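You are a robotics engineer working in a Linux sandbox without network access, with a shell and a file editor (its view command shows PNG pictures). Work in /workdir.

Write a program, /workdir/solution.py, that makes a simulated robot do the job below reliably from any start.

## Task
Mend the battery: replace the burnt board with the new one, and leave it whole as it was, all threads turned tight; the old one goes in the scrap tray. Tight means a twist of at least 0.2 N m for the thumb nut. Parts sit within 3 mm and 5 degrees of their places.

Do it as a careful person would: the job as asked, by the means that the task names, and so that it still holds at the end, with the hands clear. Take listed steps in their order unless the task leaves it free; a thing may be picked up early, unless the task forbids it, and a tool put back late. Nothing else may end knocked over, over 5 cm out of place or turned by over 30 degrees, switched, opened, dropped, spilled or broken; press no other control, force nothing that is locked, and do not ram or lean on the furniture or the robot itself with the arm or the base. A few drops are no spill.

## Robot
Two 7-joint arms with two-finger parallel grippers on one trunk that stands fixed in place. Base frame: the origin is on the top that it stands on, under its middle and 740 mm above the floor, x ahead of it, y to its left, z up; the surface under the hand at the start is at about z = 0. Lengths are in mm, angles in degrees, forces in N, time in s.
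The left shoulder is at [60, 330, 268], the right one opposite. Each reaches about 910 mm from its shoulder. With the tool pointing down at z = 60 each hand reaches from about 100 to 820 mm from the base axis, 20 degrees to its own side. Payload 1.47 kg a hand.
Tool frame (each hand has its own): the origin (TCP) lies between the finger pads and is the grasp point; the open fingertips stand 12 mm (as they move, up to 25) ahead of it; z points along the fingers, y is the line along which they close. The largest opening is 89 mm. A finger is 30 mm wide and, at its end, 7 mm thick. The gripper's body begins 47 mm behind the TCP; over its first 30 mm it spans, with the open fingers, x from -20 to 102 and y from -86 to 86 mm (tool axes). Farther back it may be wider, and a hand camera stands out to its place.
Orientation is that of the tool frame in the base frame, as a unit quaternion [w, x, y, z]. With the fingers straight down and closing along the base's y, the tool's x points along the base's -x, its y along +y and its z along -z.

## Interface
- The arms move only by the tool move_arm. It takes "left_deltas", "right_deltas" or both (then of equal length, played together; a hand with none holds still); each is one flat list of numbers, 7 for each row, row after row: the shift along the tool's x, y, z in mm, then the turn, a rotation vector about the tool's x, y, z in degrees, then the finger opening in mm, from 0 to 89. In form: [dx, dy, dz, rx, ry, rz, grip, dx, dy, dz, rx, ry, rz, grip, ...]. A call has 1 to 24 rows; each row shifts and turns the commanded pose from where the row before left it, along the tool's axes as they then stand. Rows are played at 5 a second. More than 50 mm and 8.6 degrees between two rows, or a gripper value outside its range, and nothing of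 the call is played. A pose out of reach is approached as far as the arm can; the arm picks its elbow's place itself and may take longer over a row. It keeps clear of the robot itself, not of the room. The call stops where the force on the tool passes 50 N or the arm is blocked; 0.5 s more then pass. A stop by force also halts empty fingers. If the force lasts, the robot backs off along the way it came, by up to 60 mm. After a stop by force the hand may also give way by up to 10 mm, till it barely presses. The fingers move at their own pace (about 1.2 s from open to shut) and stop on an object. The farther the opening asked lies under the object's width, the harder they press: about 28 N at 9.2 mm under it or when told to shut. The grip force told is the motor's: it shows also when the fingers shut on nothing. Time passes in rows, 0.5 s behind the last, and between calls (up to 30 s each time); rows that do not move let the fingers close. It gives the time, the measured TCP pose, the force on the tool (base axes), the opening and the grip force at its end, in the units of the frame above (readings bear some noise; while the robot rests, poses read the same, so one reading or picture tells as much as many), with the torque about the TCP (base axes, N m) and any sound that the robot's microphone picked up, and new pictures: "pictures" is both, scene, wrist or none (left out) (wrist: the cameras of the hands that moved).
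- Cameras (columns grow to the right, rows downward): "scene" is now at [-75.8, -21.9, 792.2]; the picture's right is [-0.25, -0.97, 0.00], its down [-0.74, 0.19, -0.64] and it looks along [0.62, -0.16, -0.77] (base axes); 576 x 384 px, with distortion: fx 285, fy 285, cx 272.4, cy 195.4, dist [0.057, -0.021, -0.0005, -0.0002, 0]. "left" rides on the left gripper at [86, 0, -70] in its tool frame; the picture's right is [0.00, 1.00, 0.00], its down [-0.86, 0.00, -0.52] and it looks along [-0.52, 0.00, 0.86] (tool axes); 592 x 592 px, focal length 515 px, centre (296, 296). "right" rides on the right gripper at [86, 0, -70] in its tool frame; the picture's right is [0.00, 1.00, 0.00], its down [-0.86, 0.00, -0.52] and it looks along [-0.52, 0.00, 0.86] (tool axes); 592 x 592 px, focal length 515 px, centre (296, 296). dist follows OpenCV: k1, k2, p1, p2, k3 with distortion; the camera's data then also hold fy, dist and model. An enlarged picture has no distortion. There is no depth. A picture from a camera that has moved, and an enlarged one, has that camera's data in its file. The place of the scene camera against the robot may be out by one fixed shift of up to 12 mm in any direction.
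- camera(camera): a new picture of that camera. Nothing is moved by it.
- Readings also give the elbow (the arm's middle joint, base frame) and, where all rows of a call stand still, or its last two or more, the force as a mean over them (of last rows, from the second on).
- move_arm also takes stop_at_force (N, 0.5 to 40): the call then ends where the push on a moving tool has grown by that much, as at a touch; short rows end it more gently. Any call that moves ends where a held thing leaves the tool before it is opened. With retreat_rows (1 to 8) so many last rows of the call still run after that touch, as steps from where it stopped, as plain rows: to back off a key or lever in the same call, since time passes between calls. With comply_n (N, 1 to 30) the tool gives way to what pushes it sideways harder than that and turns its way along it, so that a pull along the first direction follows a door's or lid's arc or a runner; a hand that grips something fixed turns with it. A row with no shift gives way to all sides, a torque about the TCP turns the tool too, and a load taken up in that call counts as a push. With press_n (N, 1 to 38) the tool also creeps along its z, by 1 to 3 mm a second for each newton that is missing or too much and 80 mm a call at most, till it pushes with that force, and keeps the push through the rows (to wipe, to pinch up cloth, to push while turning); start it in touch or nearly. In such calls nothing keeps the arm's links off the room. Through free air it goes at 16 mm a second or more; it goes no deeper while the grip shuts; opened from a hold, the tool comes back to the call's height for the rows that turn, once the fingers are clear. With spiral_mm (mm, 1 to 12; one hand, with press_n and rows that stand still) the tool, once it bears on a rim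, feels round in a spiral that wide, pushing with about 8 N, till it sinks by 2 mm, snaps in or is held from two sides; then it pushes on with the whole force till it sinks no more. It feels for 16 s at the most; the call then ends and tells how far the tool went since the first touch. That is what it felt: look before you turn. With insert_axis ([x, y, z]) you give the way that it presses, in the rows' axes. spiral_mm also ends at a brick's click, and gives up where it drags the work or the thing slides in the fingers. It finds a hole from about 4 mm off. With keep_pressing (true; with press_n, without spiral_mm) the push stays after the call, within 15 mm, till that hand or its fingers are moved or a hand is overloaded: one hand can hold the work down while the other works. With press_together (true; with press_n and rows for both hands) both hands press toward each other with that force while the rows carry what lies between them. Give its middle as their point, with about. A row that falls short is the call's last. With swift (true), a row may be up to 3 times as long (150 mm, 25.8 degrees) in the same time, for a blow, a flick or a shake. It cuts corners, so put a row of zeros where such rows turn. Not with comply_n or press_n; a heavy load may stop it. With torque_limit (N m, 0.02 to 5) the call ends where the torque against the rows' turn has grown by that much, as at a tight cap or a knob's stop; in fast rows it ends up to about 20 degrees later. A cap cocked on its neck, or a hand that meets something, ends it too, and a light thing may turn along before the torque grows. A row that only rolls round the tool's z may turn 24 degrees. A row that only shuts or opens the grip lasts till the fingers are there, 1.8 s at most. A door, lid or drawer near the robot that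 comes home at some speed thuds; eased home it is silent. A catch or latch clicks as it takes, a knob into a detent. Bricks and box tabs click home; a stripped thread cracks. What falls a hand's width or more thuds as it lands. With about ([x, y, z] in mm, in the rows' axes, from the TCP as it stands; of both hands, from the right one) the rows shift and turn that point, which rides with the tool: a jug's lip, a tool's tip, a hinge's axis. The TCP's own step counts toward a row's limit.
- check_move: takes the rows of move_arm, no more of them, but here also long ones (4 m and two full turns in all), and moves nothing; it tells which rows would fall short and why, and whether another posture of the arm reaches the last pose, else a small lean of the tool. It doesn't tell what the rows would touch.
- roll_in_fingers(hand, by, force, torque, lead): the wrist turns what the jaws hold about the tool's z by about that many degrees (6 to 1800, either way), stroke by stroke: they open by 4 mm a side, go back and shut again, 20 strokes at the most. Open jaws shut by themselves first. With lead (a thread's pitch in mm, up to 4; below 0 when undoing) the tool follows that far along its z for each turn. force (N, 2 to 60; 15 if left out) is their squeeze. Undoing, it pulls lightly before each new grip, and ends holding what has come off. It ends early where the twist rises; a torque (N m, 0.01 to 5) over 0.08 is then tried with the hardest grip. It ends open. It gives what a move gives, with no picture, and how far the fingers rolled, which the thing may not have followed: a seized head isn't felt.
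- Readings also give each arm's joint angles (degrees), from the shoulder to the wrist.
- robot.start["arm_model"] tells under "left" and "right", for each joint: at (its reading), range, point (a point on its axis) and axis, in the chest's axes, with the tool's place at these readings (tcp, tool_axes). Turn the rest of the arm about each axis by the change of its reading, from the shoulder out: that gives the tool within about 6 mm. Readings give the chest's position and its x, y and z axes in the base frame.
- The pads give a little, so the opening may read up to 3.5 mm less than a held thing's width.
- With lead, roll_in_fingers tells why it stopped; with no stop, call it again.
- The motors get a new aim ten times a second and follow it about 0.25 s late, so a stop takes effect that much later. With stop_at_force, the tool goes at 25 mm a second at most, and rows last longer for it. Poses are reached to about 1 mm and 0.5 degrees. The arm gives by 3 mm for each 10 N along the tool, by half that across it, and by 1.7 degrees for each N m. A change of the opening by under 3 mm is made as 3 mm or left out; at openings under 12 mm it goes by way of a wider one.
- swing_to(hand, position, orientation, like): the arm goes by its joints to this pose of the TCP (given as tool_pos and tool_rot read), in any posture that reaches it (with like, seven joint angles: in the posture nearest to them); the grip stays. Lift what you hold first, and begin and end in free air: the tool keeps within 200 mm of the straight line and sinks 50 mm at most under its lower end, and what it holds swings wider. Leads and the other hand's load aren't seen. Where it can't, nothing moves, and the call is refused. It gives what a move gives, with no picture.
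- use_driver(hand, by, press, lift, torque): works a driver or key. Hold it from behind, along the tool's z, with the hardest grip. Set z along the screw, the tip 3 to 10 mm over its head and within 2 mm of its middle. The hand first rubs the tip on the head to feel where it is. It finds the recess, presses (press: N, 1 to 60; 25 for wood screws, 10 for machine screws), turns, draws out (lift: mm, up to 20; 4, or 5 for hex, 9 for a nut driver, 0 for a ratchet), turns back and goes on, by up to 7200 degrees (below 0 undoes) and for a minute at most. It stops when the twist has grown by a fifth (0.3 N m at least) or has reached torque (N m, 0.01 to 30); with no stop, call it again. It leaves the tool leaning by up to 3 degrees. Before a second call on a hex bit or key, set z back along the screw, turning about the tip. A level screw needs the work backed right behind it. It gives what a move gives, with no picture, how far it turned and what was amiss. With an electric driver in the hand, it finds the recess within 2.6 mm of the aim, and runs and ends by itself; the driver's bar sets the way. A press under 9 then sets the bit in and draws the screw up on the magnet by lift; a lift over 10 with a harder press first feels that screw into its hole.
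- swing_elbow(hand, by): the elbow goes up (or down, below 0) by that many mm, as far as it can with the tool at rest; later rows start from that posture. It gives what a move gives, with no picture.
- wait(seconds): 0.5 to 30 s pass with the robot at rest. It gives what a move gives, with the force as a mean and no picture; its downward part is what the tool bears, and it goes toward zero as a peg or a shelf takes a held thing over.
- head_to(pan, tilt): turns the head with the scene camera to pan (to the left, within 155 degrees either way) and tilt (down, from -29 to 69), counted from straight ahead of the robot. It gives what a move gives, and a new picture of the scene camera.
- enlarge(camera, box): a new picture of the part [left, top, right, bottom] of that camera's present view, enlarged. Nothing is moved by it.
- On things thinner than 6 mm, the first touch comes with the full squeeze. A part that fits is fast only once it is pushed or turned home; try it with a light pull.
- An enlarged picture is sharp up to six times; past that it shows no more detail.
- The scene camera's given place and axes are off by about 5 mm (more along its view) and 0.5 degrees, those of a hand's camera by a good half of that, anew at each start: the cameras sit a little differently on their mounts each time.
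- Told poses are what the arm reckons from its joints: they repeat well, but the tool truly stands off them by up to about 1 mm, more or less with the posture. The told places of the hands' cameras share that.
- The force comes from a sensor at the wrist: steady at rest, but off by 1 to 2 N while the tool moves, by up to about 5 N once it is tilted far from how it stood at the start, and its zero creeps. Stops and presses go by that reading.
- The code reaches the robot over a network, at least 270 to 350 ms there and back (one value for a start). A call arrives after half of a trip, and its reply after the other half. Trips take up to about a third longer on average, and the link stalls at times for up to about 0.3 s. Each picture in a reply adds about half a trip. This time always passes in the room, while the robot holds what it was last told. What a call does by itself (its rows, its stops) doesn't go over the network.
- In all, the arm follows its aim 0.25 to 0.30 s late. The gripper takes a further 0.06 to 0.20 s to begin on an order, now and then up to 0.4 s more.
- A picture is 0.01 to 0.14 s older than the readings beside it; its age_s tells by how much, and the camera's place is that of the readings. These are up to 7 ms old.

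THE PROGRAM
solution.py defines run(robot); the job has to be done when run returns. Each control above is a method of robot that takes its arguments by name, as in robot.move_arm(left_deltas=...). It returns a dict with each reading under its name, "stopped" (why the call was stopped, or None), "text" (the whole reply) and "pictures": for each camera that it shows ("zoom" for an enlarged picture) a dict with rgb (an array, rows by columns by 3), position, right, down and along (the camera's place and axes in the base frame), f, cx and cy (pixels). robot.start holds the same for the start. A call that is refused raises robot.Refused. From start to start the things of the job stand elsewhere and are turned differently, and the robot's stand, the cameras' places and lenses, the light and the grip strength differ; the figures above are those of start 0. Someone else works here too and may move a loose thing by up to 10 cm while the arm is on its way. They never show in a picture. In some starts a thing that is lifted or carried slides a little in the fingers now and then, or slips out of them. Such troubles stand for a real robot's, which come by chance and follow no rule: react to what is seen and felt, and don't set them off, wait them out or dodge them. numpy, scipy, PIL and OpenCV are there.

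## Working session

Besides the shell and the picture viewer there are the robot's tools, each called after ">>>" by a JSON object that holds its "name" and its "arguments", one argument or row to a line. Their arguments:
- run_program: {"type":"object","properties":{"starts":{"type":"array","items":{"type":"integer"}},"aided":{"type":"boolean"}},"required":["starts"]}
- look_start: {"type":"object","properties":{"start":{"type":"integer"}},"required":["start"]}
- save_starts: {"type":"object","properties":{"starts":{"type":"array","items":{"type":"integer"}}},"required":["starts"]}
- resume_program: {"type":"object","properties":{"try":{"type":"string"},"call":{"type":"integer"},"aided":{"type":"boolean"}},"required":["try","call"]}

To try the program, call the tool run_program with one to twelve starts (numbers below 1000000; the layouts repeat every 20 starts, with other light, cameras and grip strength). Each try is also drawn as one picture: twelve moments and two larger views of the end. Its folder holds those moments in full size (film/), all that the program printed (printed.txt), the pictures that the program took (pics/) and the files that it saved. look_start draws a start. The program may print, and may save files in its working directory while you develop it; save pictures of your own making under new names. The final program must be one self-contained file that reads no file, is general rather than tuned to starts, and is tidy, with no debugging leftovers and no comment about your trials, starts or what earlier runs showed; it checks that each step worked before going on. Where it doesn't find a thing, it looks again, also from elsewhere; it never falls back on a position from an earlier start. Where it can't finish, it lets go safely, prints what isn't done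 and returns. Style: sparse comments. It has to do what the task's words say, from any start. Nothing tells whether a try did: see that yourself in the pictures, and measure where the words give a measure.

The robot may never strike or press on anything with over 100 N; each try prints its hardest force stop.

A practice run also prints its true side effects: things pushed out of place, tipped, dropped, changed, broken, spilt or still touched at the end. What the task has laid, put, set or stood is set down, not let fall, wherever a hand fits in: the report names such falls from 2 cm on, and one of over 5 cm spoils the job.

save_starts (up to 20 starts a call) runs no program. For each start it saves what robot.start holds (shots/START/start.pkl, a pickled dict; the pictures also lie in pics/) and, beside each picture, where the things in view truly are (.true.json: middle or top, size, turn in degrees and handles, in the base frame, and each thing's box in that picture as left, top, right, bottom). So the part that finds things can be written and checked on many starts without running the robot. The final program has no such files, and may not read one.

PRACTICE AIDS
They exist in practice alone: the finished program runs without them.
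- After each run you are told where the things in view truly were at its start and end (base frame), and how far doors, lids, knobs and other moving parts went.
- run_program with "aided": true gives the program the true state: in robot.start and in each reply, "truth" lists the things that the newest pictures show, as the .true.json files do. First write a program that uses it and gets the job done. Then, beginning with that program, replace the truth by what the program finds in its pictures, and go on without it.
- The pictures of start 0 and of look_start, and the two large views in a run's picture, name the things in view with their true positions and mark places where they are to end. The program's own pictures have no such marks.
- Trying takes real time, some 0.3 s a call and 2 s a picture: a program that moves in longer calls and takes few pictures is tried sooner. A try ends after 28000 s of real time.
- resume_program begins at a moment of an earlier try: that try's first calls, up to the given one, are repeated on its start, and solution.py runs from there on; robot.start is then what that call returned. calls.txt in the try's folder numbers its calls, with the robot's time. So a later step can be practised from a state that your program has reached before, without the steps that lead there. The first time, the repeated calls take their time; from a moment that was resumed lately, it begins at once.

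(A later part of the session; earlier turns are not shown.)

>>> {"name": "run_program", "arguments": {
  "starts": [101,102,106,107,108,111,112,113,115,116,118,119],
  "aided": true
}}

```text
start 101: the program ran to its end; ended at 750 s after 332 calls; force stops 0; side effects: none; picture: runs/021_start101/film.png
truly, at the start (base frame, mm): new board middle [249.0, 224.0, 8.0], turned -23.0 degrees; service hatch middle [160.0, -20.0, 79.0], turned -90.0 degrees; thumb nut middle [160.0, 50.0, 79.0], turned -90.0 degrees; thumb nut middle [160.0, -90.0, 79.0], turned -90.0 degrees; scrap top [226.0, -312.0, 4.0], turned -69.0 degrees; leaflet middle [458.0, 0.0, 133.0], turned -83.0 degrees; scooter pack middle [160.0, 10.0, 44.0], turned -90.0 degrees; scrap tray middle [226.0, -312.0, 15.0], turned -69.0 degrees
truly, at the end (base frame, mm): service hatch middle [159.0, -20.0, 78.0], turned -90.0 degrees; thumb nut middle [159.0, 50.0, 79.0], turned 133.0 degrees; thumb nut middle [159.0, -90.0, 79.0], turned -50.0 degrees; burnt board middle [221.0, -314.0, 12.0], turned -69.0 degrees; scrap top [226.0, -312.0, 4.0], turned -69.0 degrees; scooter pack middle [159.0, 10.0, 44.0], turned -90.0 degrees; leaflet middle [458.0, 0.0, 133.0], turned -83.0 degrees; scrap tray middle [226.0, -312.0, 15.0], turned -69.0 degrees
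The new board is in, the pack is closed with both nuts tight, and the burnt board is in the tray.

start 102: the program ran to its end; ended at 248 s after 90 calls; force stops 2, the hardest at 51 N; side effects: rp nut2 is still touched; picture: runs/021_start102/film.png
truly, at the start (base frame, mm): new board middle [170.0, 247.0, 8.0], turned 87.0 degrees; service hatch middle [260.0, -70.0, 79.0], turned -90.0 degrees; thumb nut middle [260.0, 0.0, 79.0], turned -90.0 degrees; thumb nut middle [260.0, -140.0, 79.0], turned -90.0 degrees; scrap top [327.0, -346.0, 4.0], turned -123.0 degrees; leaflet middle [555.0, -210.0, 133.0], turned -84.0 degrees; scrap tray middle [327.0, -346.0, 15.0], turned -123.0 degrees; scooter pack middle [260.0, -40.0, 44.0], turned -90.0 degrees
truly, at the end (base frame, mm): new board middle [170.0, 247.0, 8.0], turned 87.0 degrees; service hatch middle [260.0, -69.0, 79.0], turned -90.0 degrees; thumb nut middle [381.0, 80.0, 8.0], turned -48.0 degrees; thumb nut middle [260.0, -141.0, 95.0], turned 146.0 degrees; scrap top [327.0, -346.0, 4.0], turned -123.0 degrees; scooter pack middle [259.0, -39.0, 44.0], turned -90.0 degrees; scrap tray middle [327.0, -346.0, 15.0], turned -123.0 degrees; leaflet middle [555.0, -210.0, 133.0], turned -84.0 degrees
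Stopped: the right arm was stopped (stopped in row 3 (right hand): the force on the tool passed its limit at 50 N (the readings are from after the stop); the commanded pose is now the measured one). Not done: take off a thumb nut; take off the hatch; put the burnt board in the scrap tray; fit the new board; fit the hatch; screw a thumb nut on tight; screw a thumb nut on tight; check the closed pack.

start 106: the program ran to its end; ended at 19 s after 10 calls; force stops 0; side effects: none; picture: runs/021_start106/film.png
truly, at the start (base frame, mm): new board middle [835.0, 110.0, 8.0], turned 108.0 degrees; service hatch middle [530.0, 40.0, 79.0], turned 180.0 degrees; thumb nut middle [600.0, 40.0, 79.0], turned 180.0 degrees; thumb nut middle [460.0, 40.0, 79.0], turned 180.0 degrees; scrap top [250.0, 99.0, 4.0], turned -146.0 degrees; leaflet middle [604.0, -224.0, 133.0], turned -160.0 degrees; scooter pack middle [560.0, 40.0, 44.0], turned 180.0 degrees; scrap tray middle [250.0, 99.0, 15.0], turned -146.0 degrees
truly, at the end (base frame, mm): new board middle [835.0, 110.0, 8.0], turned 108.0 degrees; service hatch middle [530.0, 40.0, 79.0], turned 180.0 degrees; thumb nut middle [600.0, 40.0, 79.0], turned 180.0 degrees; thumb nut middle [460.0, 40.0, 79.0], turned 180.0 degrees; scrap top [250.0, 99.0, 4.0], turned -146.0 degrees; leaflet middle [604.0, -224.0, 133.0], turned -160.0 degrees; scooter pack middle [560.0, 40.0, 44.0], turned 180.0 degrees; scrap tray middle [250.0, 99.0, 15.0], turned -146.0 degrees
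Stopped: the right arm was stopped (stopped in row 3 (right hand): the arm was blocked (forearm on something outside); the commanded pose is now the measured one). Not done: measure the pack; take off a thumb nut; take off a thumb nut; take off the hatch; put the burnt board in the scrap tray; fit the new board; fit the hatch; screw a thumb nut on tight; screw a thumb nut on tight; check the closed pack.

start 107: the program ran to its end; ended at 949 s after 479 calls; force stops 0; side effects: none; picture: runs/021_start107/film.png
truly, at the start (base frame, mm): new board middle [197.0, 135.0, 8.0], turned 133.0 degrees; service hatch middle [260.0, -120.0, 79.0], turned -90.0 degrees; thumb nut middle [260.0, -50.0, 79.0], turned -90.0 degrees; thumb nut middle [260.0, -190.0, 79.0], turned -90.0 degrees; scrap top [214.0, -356.0, 4.0], turned -96.0 degrees; leaflet middle [509.0, -139.0, 133.0], turned -82.0 degrees; scrap tray middle [214.0, -356.0, 15.0], turned -96.0 degrees; scooter pack middle [260.0, -90.0, 44.0], turned -90.0 degrees
truly, at the end (base frame, mm): service hatch middle [260.0, -120.0, 78.0], turned -90.0 degrees; thumb nut middle [260.0, -51.0, 79.0], turned 116.0 degrees; thumb nut middle [260.0, -191.0, 79.0], turned 126.0 degrees; burnt board middle [227.0, -336.0, 12.0], turned -96.0 degrees; scrap top [214.0, -356.0, 4.0], turned -96.0 degrees; scooter pack middle [260.0, -91.0, 44.0], turned -90.0 degrees; scrap tray middle [214.0, -356.0, 15.0], turned -96.0 degrees; leaflet middle [509.0, -139.0, 133.0], turned -82.0 degrees
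Stopped: a thumb nut is tight but doesn't sit on the hatch. Not done: screw a thumb nut on tight; check the closed pack.

start 108: the program ran to its end; ended at 730 s after 321 calls; force stops 0; side effects: none; picture: runs/021_start108/film.png
truly, at the start (base frame, mm): new board middle [276.0, 194.0, 8.0], turned -26.0 degrees; service hatch middle [260.0, -70.0, 79.0], turned -90.0 degrees; thumb nut middle [260.0, 0.0, 79.0], turned -90.0 degrees; thumb nut middle [260.0, -140.0, 79.0], turned -90.0 degrees; scrap top [252.0, -303.0, 4.0], turned -108.0 degrees; leaflet middle [518.0, -229.0, 133.0], turned -79.0 degrees; scrap tray middle [252.0, -303.0, 15.0], turned -108.0 degrees; scooter pack middle [260.0, -40.0, 44.0], turned -90.0 degrees
truly, at the end (base frame, mm): service hatch middle [261.0, -70.0, 78.0], turned -90.0 degrees; thumb nut middle [260.0, 0.0, 79.0], turned 125.0 degrees; thumb nut middle [260.0, -140.0, 79.0], turned 133.0 degrees; burnt board middle [254.0, -300.0, 12.0], turned -109.0 degrees; scrap top [252.0, -303.0, 4.0], turned -108.0 degrees; scooter pack middle [260.0, -40.0, 44.0], turned -90.0 degrees; scrap tray middle [252.0, -303.0, 15.0], turned -108.0 degrees; leaflet middle [518.0, -229.0, 133.0], turned -79.0 degrees
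The new board is in, the pack is closed with both nuts tight, and the burnt board is in the tray.

start 111: the program ran to its end; ended at 943 s after 461 calls; force stops 0; side effects: none; picture: runs/021_start111/film.png
truly, at the start (base frame, mm): service hatch middle [260.0, 230.0, 79.0], turned -90.0 degrees; thumb nut middle [260.0, 300.0, 79.0], turned -90.0 degrees; thumb nut middle [260.0, 160.0, 79.0], turned -90.0 degrees; scrap top [164.0, -11.0, 4.0], turned -116.0 degrees; scrap tray middle [164.0, -11.0, 15.0], turned -116.0 degrees; scooter pack middle [260.0, 260.0, 44.0], turned -90.0 degrees; leaflet middle [512.0, 282.0, 133.0], turned -92.0 degrees
truly, at the end (base frame, mm): service hatch middle [260.0, 230.0, 78.0], turned -90.0 degrees; thumb nut middle [260.0, 300.0, 79.0], turned -121.0 degrees; thumb nut middle [260.0, 160.0, 79.0], turned 96.0 degrees; burnt board middle [162.0, -15.0, 12.0], turned -116.0 degrees; scrap top [164.0, -11.0, 4.0], turned -116.0 degrees; scooter pack middle [260.0, 260.0, 44.0], turned -90.0 degrees; leaflet middle [512.0, 282.0, 133.0], turned -92.0 degrees; scrap tray middle [164.0, -11.0, 15.0], turned -116.0 degrees
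The new board is in, the pack is closed with both nuts tight, and the burnt board is in the tray.

start 112: the program ran to its end; ended at 1215 s after 602 calls; force stops 1, the hardest at 50 N; side effects: none; picture: runs/021_start112/film.png
truly, at the start (base frame, mm): new board middle [49.0, 136.0, 8.0], turned -108.0 degrees; service hatch middle [260.0, -70.0, 79.0], turned -90.0 degrees; thumb nut middle [260.0, 0.0, 79.0], turned -90.0 degrees; thumb nut middle [260.0, -140.0, 79.0], turned -90.0 degrees; scrap top [204.0, -313.0, 4.0], turned -110.0 degrees; leaflet middle [532.0, -201.0, 133.0], turned -85.0 degrees; scooter pack middle [260.0, -40.0, 44.0], turned -90.0 degrees
truly, at the end (base frame, mm): service hatch middle [259.0, -71.0, 78.0], turned -90.0 degrees; thumb nut middle [259.0, -1.0, 79.0], turned 121.0 degrees; thumb nut middle [259.0, -141.0, 79.0], turned -30.0 degrees; burnt board middle [204.0, -313.0, 12.0], turned -111.0 degrees; scrap top [204.0, -313.0, 4.0], turned -110.0 degrees; scooter pack middle [259.0, -41.0, 44.0], turned -90.0 degrees; leaflet middle [532.0, -201.0, 133.0], turned -85.0 degrees; scrap tray middle [204.0, -313.0, 15.0], turned -110.0 degrees
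The new board is in, the pack is closed with both nuts tight, and the burnt board is in the tray.

start 113: the program ran to its end; ended at 742 s after 321 calls; force stops 0; side effects: none; picture: runs/021_start113/film.png
truly, at the start (base frame, mm): new board middle [241.0, 285.0, 8.0], turned -114.0 degrees; service hatch middle [260.0, 30.0, 79.0], turned -90.0 degrees; thumb nut middle [260.0, 100.0, 79.0], turned -90.0 degrees; thumb nut middle [260.0, -40.0, 79.0], turned -90.0 degrees; scrap top [272.0, -278.0, 4.0], turned -69.0 degrees; leaflet middle [512.0, -76.0, 133.0], turned -81.0 degrees; scrap tray middle [272.0, -278.0, 15.0], turned -69.0 degrees; scooter pack middle [260.0, 60.0, 44.0], turned -90.0 degrees
truly, at the end (base frame, mm): service hatch middle [260.0, 29.0, 78.0], turned -90.0 degrees; thumb nut middle [260.0, 100.0, 79.0], turned 128.0 degrees; thumb nut middle [259.0, -40.0, 79.0], turned 116.0 degrees; burnt board middle [269.0, -270.0, 12.0], turned -69.0 degrees; scrap top [272.0, -278.0, 4.0], turned -69.0 degrees; scooter pack middle [259.0, 60.0, 44.0], turned -90.0 degrees; leaflet middle [512.0, -76.0, 133.0], turned -81.0 degrees; scrap tray middle [272.0, -278.0, 15.0], turned -69.0 degrees
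The new board is in, the pack is closed with both nuts tight, and the burnt board is in the tray.

start 115: the program ran to its end; ended at 274 s after 101 calls; force stops 1, the hardest at 50 N; side effects: none; picture: runs/021_start115/film.png
truly, at the start (base frame, mm): new board middle [157.0, 210.0, 8.0], turned -151.0 degrees; service hatch middle [260.0, -70.0, 79.0], turned -90.0 degrees; thumb nut middle [260.0, 0.0, 79.0], turned -90.0 degrees; thumb nut middle [260.0, -140.0, 79.0], turned -90.0 degrees; scrap top [260.0, -329.0, 4.0], turned -99.0 degrees; leaflet middle [544.0, -130.0, 133.0], turned -84.0 degrees; scrap tray middle [260.0, -329.0, 15.0], turned -99.0 degrees; scooter pack middle [260.0, -40.0, 44.0], turned -90.0 degrees
truly, at the end (base frame, mm): new board middle [157.0, 210.0, 8.0], turned -151.0 degrees; service hatch middle [259.0, -69.0, 79.0], turned -90.0 degrees; thumb nut middle [380.0, 140.0, 8.0], turned 39.0 degrees; thumb nut middle [280.0, 180.0, 8.0], turned 73.0 degrees; scrap top [260.0, -329.0, 4.0], turned -99.0 degrees; scooter pack middle [260.0, -39.0, 44.0], turned -90.0 degrees; leaflet middle [544.0, -130.0, 133.0], turned -84.0 degrees
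Stopped: the right arm was stopped (stopped in row 3 (right hand): the force on the tool passed its limit at 50 N (the readings are from after the stop); the commanded pose is now the measured one). Not done: take off a thumb nut; take off the hatch; put the burnt board in the scrap tray; fit the new board; fit the hatch; screw a thumb nut on tight; screw a thumb nut on tight; check the closed pack.

start 116: the program ran to its end; ended at 757 s after 346 calls; force stops 0; side effects: none; picture: runs/021_start116/film.png
truly, at the start (base frame, mm): new board middle [467.0, -246.0, 8.0], turned -161.0 degrees; service hatch middle [570.0, -40.0, 79.0], turned 0.0 degrees; thumb nut middle [500.0, -40.0, 79.0], turned 0.0 degrees; thumb nut middle [640.0, -40.0, 79.0], turned 0.0 degrees; scrap top [832.0, -117.0, 4.0], turned -21.0 degrees; scooter pack middle [540.0, -40.0, 44.0], turned 0.0 degrees; leaflet middle [682.0, 213.0, 133.0], turned -21.0 degrees
truly, at the end (base frame, mm): service hatch middle [570.0, -40.0, 78.0], turned 0.0 degrees; thumb nut middle [500.0, -39.0, 79.0], turned -144.0 degrees; thumb nut middle [640.0, -39.0, 79.0], turned -154.0 degrees; burnt board middle [833.0, -116.0, 12.0], turned -21.0 degrees; scrap top [832.0, -117.0, 4.0], turned -21.0 degrees; scooter pack middle [540.0, -39.0, 44.0], turned 0.0 degrees; leaflet middle [682.0, 213.0, 133.0], turned -21.0 degrees; scrap tray middle [832.0, -117.0, 15.0], turned -21.0 degrees
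The new board is in, the pack is closed with both nuts tight, and the burnt board is in the tray.

start 118: the program ran to its end; ended at 821 s after 373 calls; force stops 0; side effects: none; picture: runs/021_start118/film.png
truly, at the start (base frame, mm): new board middle [224.0, 428.0, 8.0], turned -143.0 degrees; service hatch middle [260.0, 130.0, 79.0], turned -90.0 degrees; thumb nut middle [260.0, 200.0, 79.0], turned -90.0 degrees; thumb nut middle [260.0, 60.0, 79.0], turned -90.0 degrees; scrap top [152.0, -72.0, 4.0], turned -86.0 degrees; leaflet middle [506.0, 106.0, 133.0], turned -91.0 degrees; scooter pack middle [260.0, 160.0, 44.0], turned -90.0 degrees; scrap tray middle [152.0, -72.0, 15.0], turned -86.0 degrees
truly, at the end (base frame, mm): service hatch middle [260.0, 129.0, 78.0], turned -90.0 degrees; thumb nut middle [260.0, 199.0, 79.0], turned 69.0 degrees; thumb nut middle [260.0, 59.0, 79.0], turned 119.0 degrees; burnt board middle [153.0, -72.0, 12.0], turned -86.0 degrees; scrap top [152.0, -72.0, 4.0], turned -86.0 degrees; scooter pack middle [260.0, 159.0, 44.0], turned -90.0 degrees; leaflet middle [506.0, 106.0, 133.0], turned -91.0 degrees; scrap tray middle [152.0, -72.0, 15.0], turned -86.0 degrees
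The new board is in, the pack is closed with both nuts tight, and the burnt board is in the tray.

start 119: the program ran to its end; ended at 766 s after 349 calls; force stops 0; side effects: none; picture: runs/021_start119/film.png
truly, at the start (base frame, mm): new board middle [246.0, 323.0, 8.0], turned -79.0 degrees; service hatch middle [260.0, 30.0, 79.0], turned -90.0 degrees; thumb nut middle [260.0, 100.0, 79.0], turned -90.0 degrees; thumb nut middle [260.0, -40.0, 79.0], turned -90.0 degrees; scrap top [262.0, -259.0, 4.0], turned -123.0 degrees; leaflet middle [527.0, 44.0, 133.0], turned -94.0 degrees; scooter pack middle [260.0, 60.0, 44.0], turned -90.0 degrees; scrap tray middle [262.0, -259.0, 15.0], turned -123.0 degrees
truly, at the end (base frame, mm): service hatch middle [260.0, 30.0, 78.0], turned -90.0 degrees; thumb nut middle [259.0, 99.0, 79.0], turned -174.0 degrees; thumb nut middle [259.0, -41.0, 79.0], turned 116.0 degrees; burnt board middle [261.0, -261.0, 12.0], turned -123.0 degrees; scrap top [262.0, -259.0, 4.0], turned -123.0 degrees; scooter pack middle [259.0, 59.0, 44.0], turned -90.0 degrees; leaflet middle [527.0, 44.0, 133.0], turned -94.0 degrees; scrap tray middle [262.0, -259.0, 15.0], turned -123.0 degrees
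The new board is in, the pack is closed with both nuts tight, and the burnt board is in the tray.
```

```bash
cd /workdir; ls runs | tail -20; cat dev/brief.sh; wc -l dev/*.py solution.py
```

```text
018_start14
018_start17
018_start4
018_start5
019_start2
019_start9
020_start10
020_start7
021_start101
021_start102
021_start106
021_start107
021_start108
021_start111
021_start112
021_start113
021_start115
021_start116
021_start118
021_start119
#!/bin/bash
# brief.sh run [from-step-regex] : decisions, failed checks and unexpected stops, each with the last call number
awk '/^#/{n=$1} /^#[0-9]+ check . ok/{next} /^#[0-9]+ check/{print substr($0,1,170); next} /^#/{ if ($0 ~ /stopped|REFUSED|heard|sound|left the/ && $0 !~ /TOUCH|torque_limit/) print substr($0,1,330); next} /^      T/{next} /^   sight/{next} /^    ~|^  File|^Traceback|^$/{next} {print n, substr($0,1,200)}' /workdir/runs/$1*/log.txt | tr -s ' ' | sed -n "/${2:-.}/,\$p"
   116 dev/a_geom.py
   152 dev/b_arm.py
   103 dev/c_view.py
   216 dev/d_shapes.py
   241 dev/e_bench.py
    24 dev/elbow.py
   386 dev/f_handle.py
    32 dev/fake.py
   288 dev/g_job.py
    82 dev/lib0.py
    11 dev/mont.py
    23 dev/ortho.py
    18 dev/p1.py
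    18 dev/p2.py
    32 dev/p3.py
    17 dev/p4.py
    22 dev/p5.py
    43 dev/p6.py
    63 dev/p7.py
    41 dev/p8.py
    24 dev/p9.py
    20 dev/rect.py
    32 dev/spy.py
     5 dev/sub.py
    11 dev/t_leaf.py
    12 dev/t_leaf2.py
    15 dev/t_nut.py
    13 dev/table.py
    47 dev/vt.py
     4 dev/x_short.py
    32 dev/x_tilt.py
  1534 solution.py
  3677 total
```

```bash
cd /workdir; cat dev/a_geom.py dev/b_arm.py dev/c_view.py
```

```text
"""Replace the burnt board of the scooter pack and close the pack again."""
import contextlib
import copy
import itertools
from collections import namedtuple
from functools import cache, partial
from operator import itemgetter

import cv2
import numpy as np
from scipy import ndimage
from scipy.optimize import least_squares
from scipy.spatial.transform import Rotation

X, Y, Z = np.eye(3)
by_cost = itemgetter(0)


class Trouble(Exception):
    """A step cannot be finished."""


class Missing(Trouble):
    """A thing is not where it was thought to be."""

    def __init__(self, thing):
        super().__init__(f"the {thing.name} is not to be found")
        self.thing = thing


# ---------------------------------------------------------------- geometry

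def pose(p=(0, 0, 0), turn=(0, 0, 0)):
    """Rigid transform from a shift in mm and a rotation vector in degrees."""
    T = np.eye(4)
    T[:3, :3] = Rotation.from_rotvec(np.array(turn, float), degrees=True).as_matrix()
    T[:3, 3] = p
    return T


def flat(x, y, z, yaw):
    return pose((x, y, z), (0, 0, yaw))


def inv(T):
    return np.linalg.inv(T)


def apply(T, points):
    return np.asarray(points) @ T[:3, :3].T + T[:3, 3]


def raised(T, dz):
    return pose((0, 0, dz)) @ T


def backed(T, distance):
    return T @ pose((0, 0, -distance))


def at_height(T, z):
    return raised(T, z - T[2, 3])


def turn_of(T):
    return Rotation.from_matrix(T[:3, :3]).as_rotvec(degrees=True)


def yaw_of(T):
    return np.degrees(np.arctan2(T[1, 0], T[0, 0]))


def tilt_of(T):
    return np.degrees(np.arccos(min(1.0, abs(T[2, 2]))))


def wrap(angle):
    return (angle + 180) % 360 - 180


def norm(v):
    return np.linalg.norm(v, axis=-1)


def unit(v):
    return v / norm(v)[..., None]


def apart(A, B):
    """Distance and angle between two poses."""
    D = inv(A) @ B
    return norm(D[:3, 3]), norm(turn_of(D))


def line(A, B, step=40.0, turn=8.0):
    """Poses on the straight way from A (left out) to B."""
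    spin = turn_of(inv(A) @ B)
    n = int(max(1, np.ceil(norm(B[:3, 3] - A[:3, 3]) / step), np.ceil(norm(spin) / turn)))
    poses = []
    for t in np.arange(1, n + 1) / n:
        T = A @ pose(turn=spin * t)
        T[:3, 3] = A[:3, 3] + t * (B[:3, 3] - A[:3, 3])
        poses.append(T)
    return poses


def through(start, stations, step=40.0):
    return [T for A, B in zip([start] + stations, stations) if max(apart(A, B)) > 0.01 for T in line(A, B, step)]


def nearest(poses, T):
    return min(poses, key=lambda other: norm(other[:3, 3] - T[:3, 3]))


def lattice(xs, ys, zs):
    return np.array(list(itertools.product(xs, ys, zs)), float)
# ---------------------------------------------------------------- arms

TIP = 24.5  # fingertips ahead of the TCP at a narrow opening
FINGER_HALF = 15.0
WRIST_BACK, WRIST_OFFSET = 247.0, 76.0
REACH = (152.0, 643.0)  # from the shoulder to the wrist centre
ROLL_STEP = 23.9
WIDE, AJAR = 89.0, 60.0


def grip_pose(turn, height, lean=0.0, shift=0.0):
    """Tool pose in a thing's frame, with the fingers' lowest edge at this height. Leaning lifts the camera."""
    corner = FINGER_HALF * np.sin(np.radians(lean))
    return backed(pose(turn=(0, 0, turn)) @ pose((corner + shift, 0, height + abs(corner)), (180, 0, 0))
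                  @ pose(turn=(0, lean, 0)), TIP)


class Arm:
    """One arm. `tool` is its measured pose, `aim` the commanded one, `grip` how it holds `held`."""

    def __init__(self, robot, side):
        self.robot, self.side = robot, side
        self.sign = 1 if side == "left" else -1
        self.shoulder = np.add(robot.start["chest position"], robot.start["arm_model"][side]["point"][0])
        self.mount = np.eye(4)
        self.held = self.grip = None
        self.read(robot.start)
        self.aim, self.opening = self.tool, WIDE

    def read(self, reply):
        w, x, y, z = reply[self.side + "_tool_rot"]
        self.tool = pose(reply[self.side + "_tool_pos"], Rotation.from_quat([x, y, z, w]).as_rotvec(degrees=True))
        self.force = np.array(reply[self.side + "_force"])
        self.twist = reply[self.side + "_moment"][2]
        self.gap = reply[self.side + "_finger_gap"]
        self.joints = reply[self.side + "_joint angles"]

    def check_hold(self):
        thing = self.held
        if thing:
            thing.pose = self.tool @ inv(self.grip.pose)
            if self.gap < self.grip.width - 4:
                self.held = None
                raise Missing(thing)

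    def look(self):
        reply = self.robot.move_arm(**self.rows([self.aim], [self.opening]), pictures="wrist")
        self.read(reply)
        self.check_hold()
        return View(reply["pictures"][self.side], self)

    def outward(self, p, axis):
        v = p - WRIST_BACK * axis - self.shoulder
        return unit(v - (v @ axis) * axis)

    def stretch(self, T):
        p, axis = T[:3, 3], T[:3, 2]
        return norm(p - WRIST_BACK * axis - WRIST_OFFSET * self.outward(p, axis) - self.shoulder)

    def roll(self, T):
        """Angle of the last joint about the tool's z, with the elbow up."""
        out = self.outward(T[:3, 3], T[:3, 2])
        return np.degrees(np.arctan2(np.cross(out, T[:3, 0]) @ T[:3, 2], out @ T[:3, 0]))

    def present_roll(self):
        joint = -self.sign * self.joints[6]
        return joint + wrap(self.roll(self.aim) - joint)

    def posed(self, p, roll, axis=-Z):
        p = np.asarray(p, float)
        out = self.outward(p, axis)
        T = pose(p)
        T[:3, :3] = np.column_stack([out, np.cross(axis, out), axis])
        return T @ pose(turn=(0, 0, roll))

    def sweep(self, start, roll, goal, bend):
        """Stations that keep the last joint within its range; with bend 1 they circle the shoulder."""
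        a, b = start[:3, 3] - self.shoulder, goal[:3, 3] - self.shoulder
        bearing = np.arctan2(a[1], a[0])
        swing = np.radians(wrap(np.degrees(np.arctan2(b[1], b[0]) - bearing)))
        count = int(np.clip(max(norm(b - a) / 70, abs(self.roll(goal) - roll) / 32), 0, 7)) + 1
        stations = []
        for t in np.arange(1, count + 1) / count:
            straight = a + t * (b - a)
            radius, angle = (1 - t) * norm(a[:2]) + t * norm(b[:2]), bearing + t * swing
            circling = np.array([radius * np.cos(angle), radius * np.sin(angle), straight[2]])
            stations.append(self.posed(self.shoulder + straight + bend * (circling - straight),
                                       (1 - t) * roll + t * self.roll(goal),
                                       unit((1 - t) * start[:3, 2] + t * goal[:3, 2])))
        return stations

    def rows(self, poses, openings):
        rows = []
        for last, T, opening in zip([self.aim] + poses, poses, openings):
            D = inv(last) @ T
            rows += [*D[:3, 3], *turn_of(D), opening]
        return {self.side + "_deltas": [round(float(v), 4) for v in rows]}

    def can_follow(self, stations):
        picks = np.unique(np.linspace(0, len(stations) - 1, 24).round().astype(int))
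        try:
            reply = self.robot.check_move(**self.rows([stations[i] for i in picks], [self.opening] * 24))
        except self.robot.Refused:
            return False
        return "fall short" not in reply["text"]

    def play(self, poses, openings=None, **options):
        """Follow the poses, one a row. Returns why the arm stopped early, or None."""
        openings = openings or [self.opening] * len(poses)
        for i in range(0, len(poses), 24):
            start, part = self.aim, poses[i:i + 24]
            reply = self.robot.move_arm(**self.rows(part, openings[i:]), **options)
            self.read(reply)
            self.aim, self.opening = part[-1], openings[i + len(part) - 1]
            stopped = reply["stopped"] or (apart(self.tool, self.aim)[0] > 12 and "it fell short")
            if stopped:
                on_line = "row's line" in stopped
                self.aim = nearest(through(start, part, 0.1), self.tool) if on_line else self.tool
            self.check_hold()
            if stopped:
                return stopped
        return None

    def follow(self, stations):
        """Pass the stations in free air and come to rest at the last. When stopped, back off."""
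        poses = [self.aim] + through(self.aim, stations)
        stopped = self.play(poses[1:] + stations[-1:])
        if stopped:
            reached = np.argmin([sum(apart(T, self.tool)) for T in poses])
            self.play(through(self.aim, poses[max(0, reached - 2):max(1, reached)][::-1]))
            raise Trouble(f"the {self.side} arm was stopped ({stopped})")

    def settle(self, T):
        """Come to rest at T, and make up for what the joints lag behind."""
        self.follow([T])
        for _ in range(3):
            shift, turn = apart(self.tool, T)
            if shift > 0.5 or turn > 0.4:
                self.follow([T @ inv(self.tool) @ self.aim])

    def feel(self, T, step=1.5, force=4):
        """Move to T in short rows. Returns whether a touch ended it."""
        return bool(self.play(line(self.aim, T, step), stop_at_force=force))

    def rest(self, rows=2):
        self.play([self.aim] * rows)

    def fingers(self, opening):
        self.opening = opening
        self.rest(1)


# ---------------------------------------------------------------- pictures

def ramp(value, low, high):
    return np.clip((value - low) / (high - low), 0, 1)


class View:
    """One picture with its camera, its colour classes and what the fingers hide."""

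    def __init__(self, picture, arm=None):
        self.told = pose(picture["position"])
        self.told[:3, :3] = Rotation.from_matrix(
            np.column_stack([picture[k] for k in ("right", "down", "along")])).as_matrix()
        self.arm = arm
        if arm:
            self.tool, self.gap = arm.tool, arm.gap
        self.focal = np.array([picture["f"], picture.get("fy", picture["f"])])
        self.middle = np.array([picture["cx"], picture["cy"]]) - 0.5
        self.dist = picture.get("dist", np.zeros(5))
        self.rgb = cv2.GaussianBlur(np.float32(picture["rgb"]), (0, 0), 0.6)
        self.layers = self.classify()
        self.layers["covered"] = np.zeros(self.rgb.shape[:2], np.float32)
        self.layers["roof"] = np.full(self.rgb.shape[:2], -1000, np.float32)

    def classify(self):
        r, g, b = np.moveaxis(self.rgb, 2, 0) + 4
        top, low = np.maximum(np.maximum(r, g), b), np.minimum(np.minimum(r, g), b)
        green = ramp((g - np.maximum(r, (r + 3 * b) / 4)) / top, 0.08, 0.16) * ramp(top, 30, 45)
        level = np.median(g[green > 0.9]) if (green > 0.9).mean() > 0.03 else 115.0
        plain = 1 - ramp((top - low) / top, 0.2, 0.32)
        return {
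            "green": green,
            "yellow": ramp((np.minimum(r, g) - b) / top, 0.12, 0.25) * ramp(g / r, 0.55, 0.65) * ramp(r / g, 0.85, 0.95),
            "blue": ramp((b - g) / top, 0.06, 0.16) * ramp((b - r) / top, 0.1, 0.2),
            "red": ramp((r - g) / top, 0.3, 0.45) * ramp((b - g) / top, -0.16, -0.1),
            "grey": plain * ramp(g / level, 0.8, 1.0),
            "light": g / level,
            "warm": cv2.morphologyEx(((r + g) / 2 - b) / level, cv2.MORPH_CLOSE, np.ones((5, 5))),
            "bluish": (b - g) / level,
            "reddish": (r - g) / level,
        }

    @property
    def camera(self):
        return self.told @ self.arm.mount if self.arm else self.told

    def project(self, points):
        p = apply(inv(self.camera), points)
        xy = p[..., :2] / np.maximum(p[..., 2:], 1.0)
        rr = np.minimum((xy ** 2).sum(-1, keepdims=True), 2.0)
        return xy * (1 + self.dist[0] * rr + self.dist[1] * rr ** 2) * self.focal + self.middle

    def shadow(self, points, margin):
        """The pixels that the body spanned by the points takes up, with a margin that may be below 0."""
        mask = np.zeros_like(self.layers["covered"])
        ahead = apply(inv(self.camera), points)[:, 2] > 10
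        if ahead.any():
            outline = cv2.convexHull(np.int32(self.project(points[ahead]).clip(-9999, 9999)))
            cv2.fillConvexPoly(mask, outline, 1.0)
            cv2.polylines(mask, [outline], True, float(margin > 0), 2 * abs(margin))
        return mask

    def changed(self, **layers):
        view = copy.copy(self)
        view.layers = dict(self.layers, **layers)
        return view

    def behind(self, points):
        return self.changed(covered=np.maximum(self.layers["covered"], self.shadow(points, 4)))

    def under(self, roof, opening):
        """This view without what lies beneath a level roof, unless it shows through the opening."""
        hides = self.shadow(roof, 4) > self.shadow(opening, -4)
        return self.changed(roof=np.where(hides, roof[0, 2] - 4, self.layers["roof"]))

    def without_label(self, corners):
        """This view with a yellow label dulled, but not what lies on it."""
        inside = (self.shadow(corners, 6) > 0) & (self.layers["yellow"] > 0.1)
        if inside.sum() < 20:
            return self
        paper = np.uint8(inside & (norm(self.rgb - np.median(self.rgb[inside], axis=0)) < 45))
        rest = 1 - cv2.dilate(cv2.morphologyEx(paper, cv2.MORPH_CLOSE, np.ones((9, 9))), np.ones((2, 2)))
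        return self.changed(yellow=self.layers["yellow"] * rest, warm=self.layers["warm"] * rest)

    def in_sight(self, points, margin=2):
        pixels = self.project(points)
        seen = (pixels >= margin).all(-1) & (pixels <= np.array(self.rgb.shape[1::-1]) - 1 - margin).all(-1)
        seen &= (self.read("covered", pixels) < 0.5) & (self.read("roof", pixels) < points[..., 2])
        if self.arm:
            eye = apply(inv(self.tool), self.camera[:3, 3])
            ray = apply(inv(self.tool), points) - eye
            ahead, across = np.maximum(ray[..., 2], 1e-3), np.maximum(-ray[..., 0], 1e-3)
            enters = (eye[0] - FINGER_HALF - 3) / across
            leaves = np.minimum(np.minimum((eye[0] + FINGER_HALF + 3) / across, (TIP + 1 - eye[2]) / ahead), 1)
            seen &= (leaves < enters) | (abs(eye[1] + leaves * ray[..., 1]) < self.gap / 2 - 2)
        return seen

    def read(self, layer, pixels):
        if layer.startswith("not "):
            return 1 - self.read(layer[4:], pixels)
        return ndimage.map_coordinates(self.layers[layer], [pixels[..., 1], pixels[..., 0]], order=1, mode="nearest")
```

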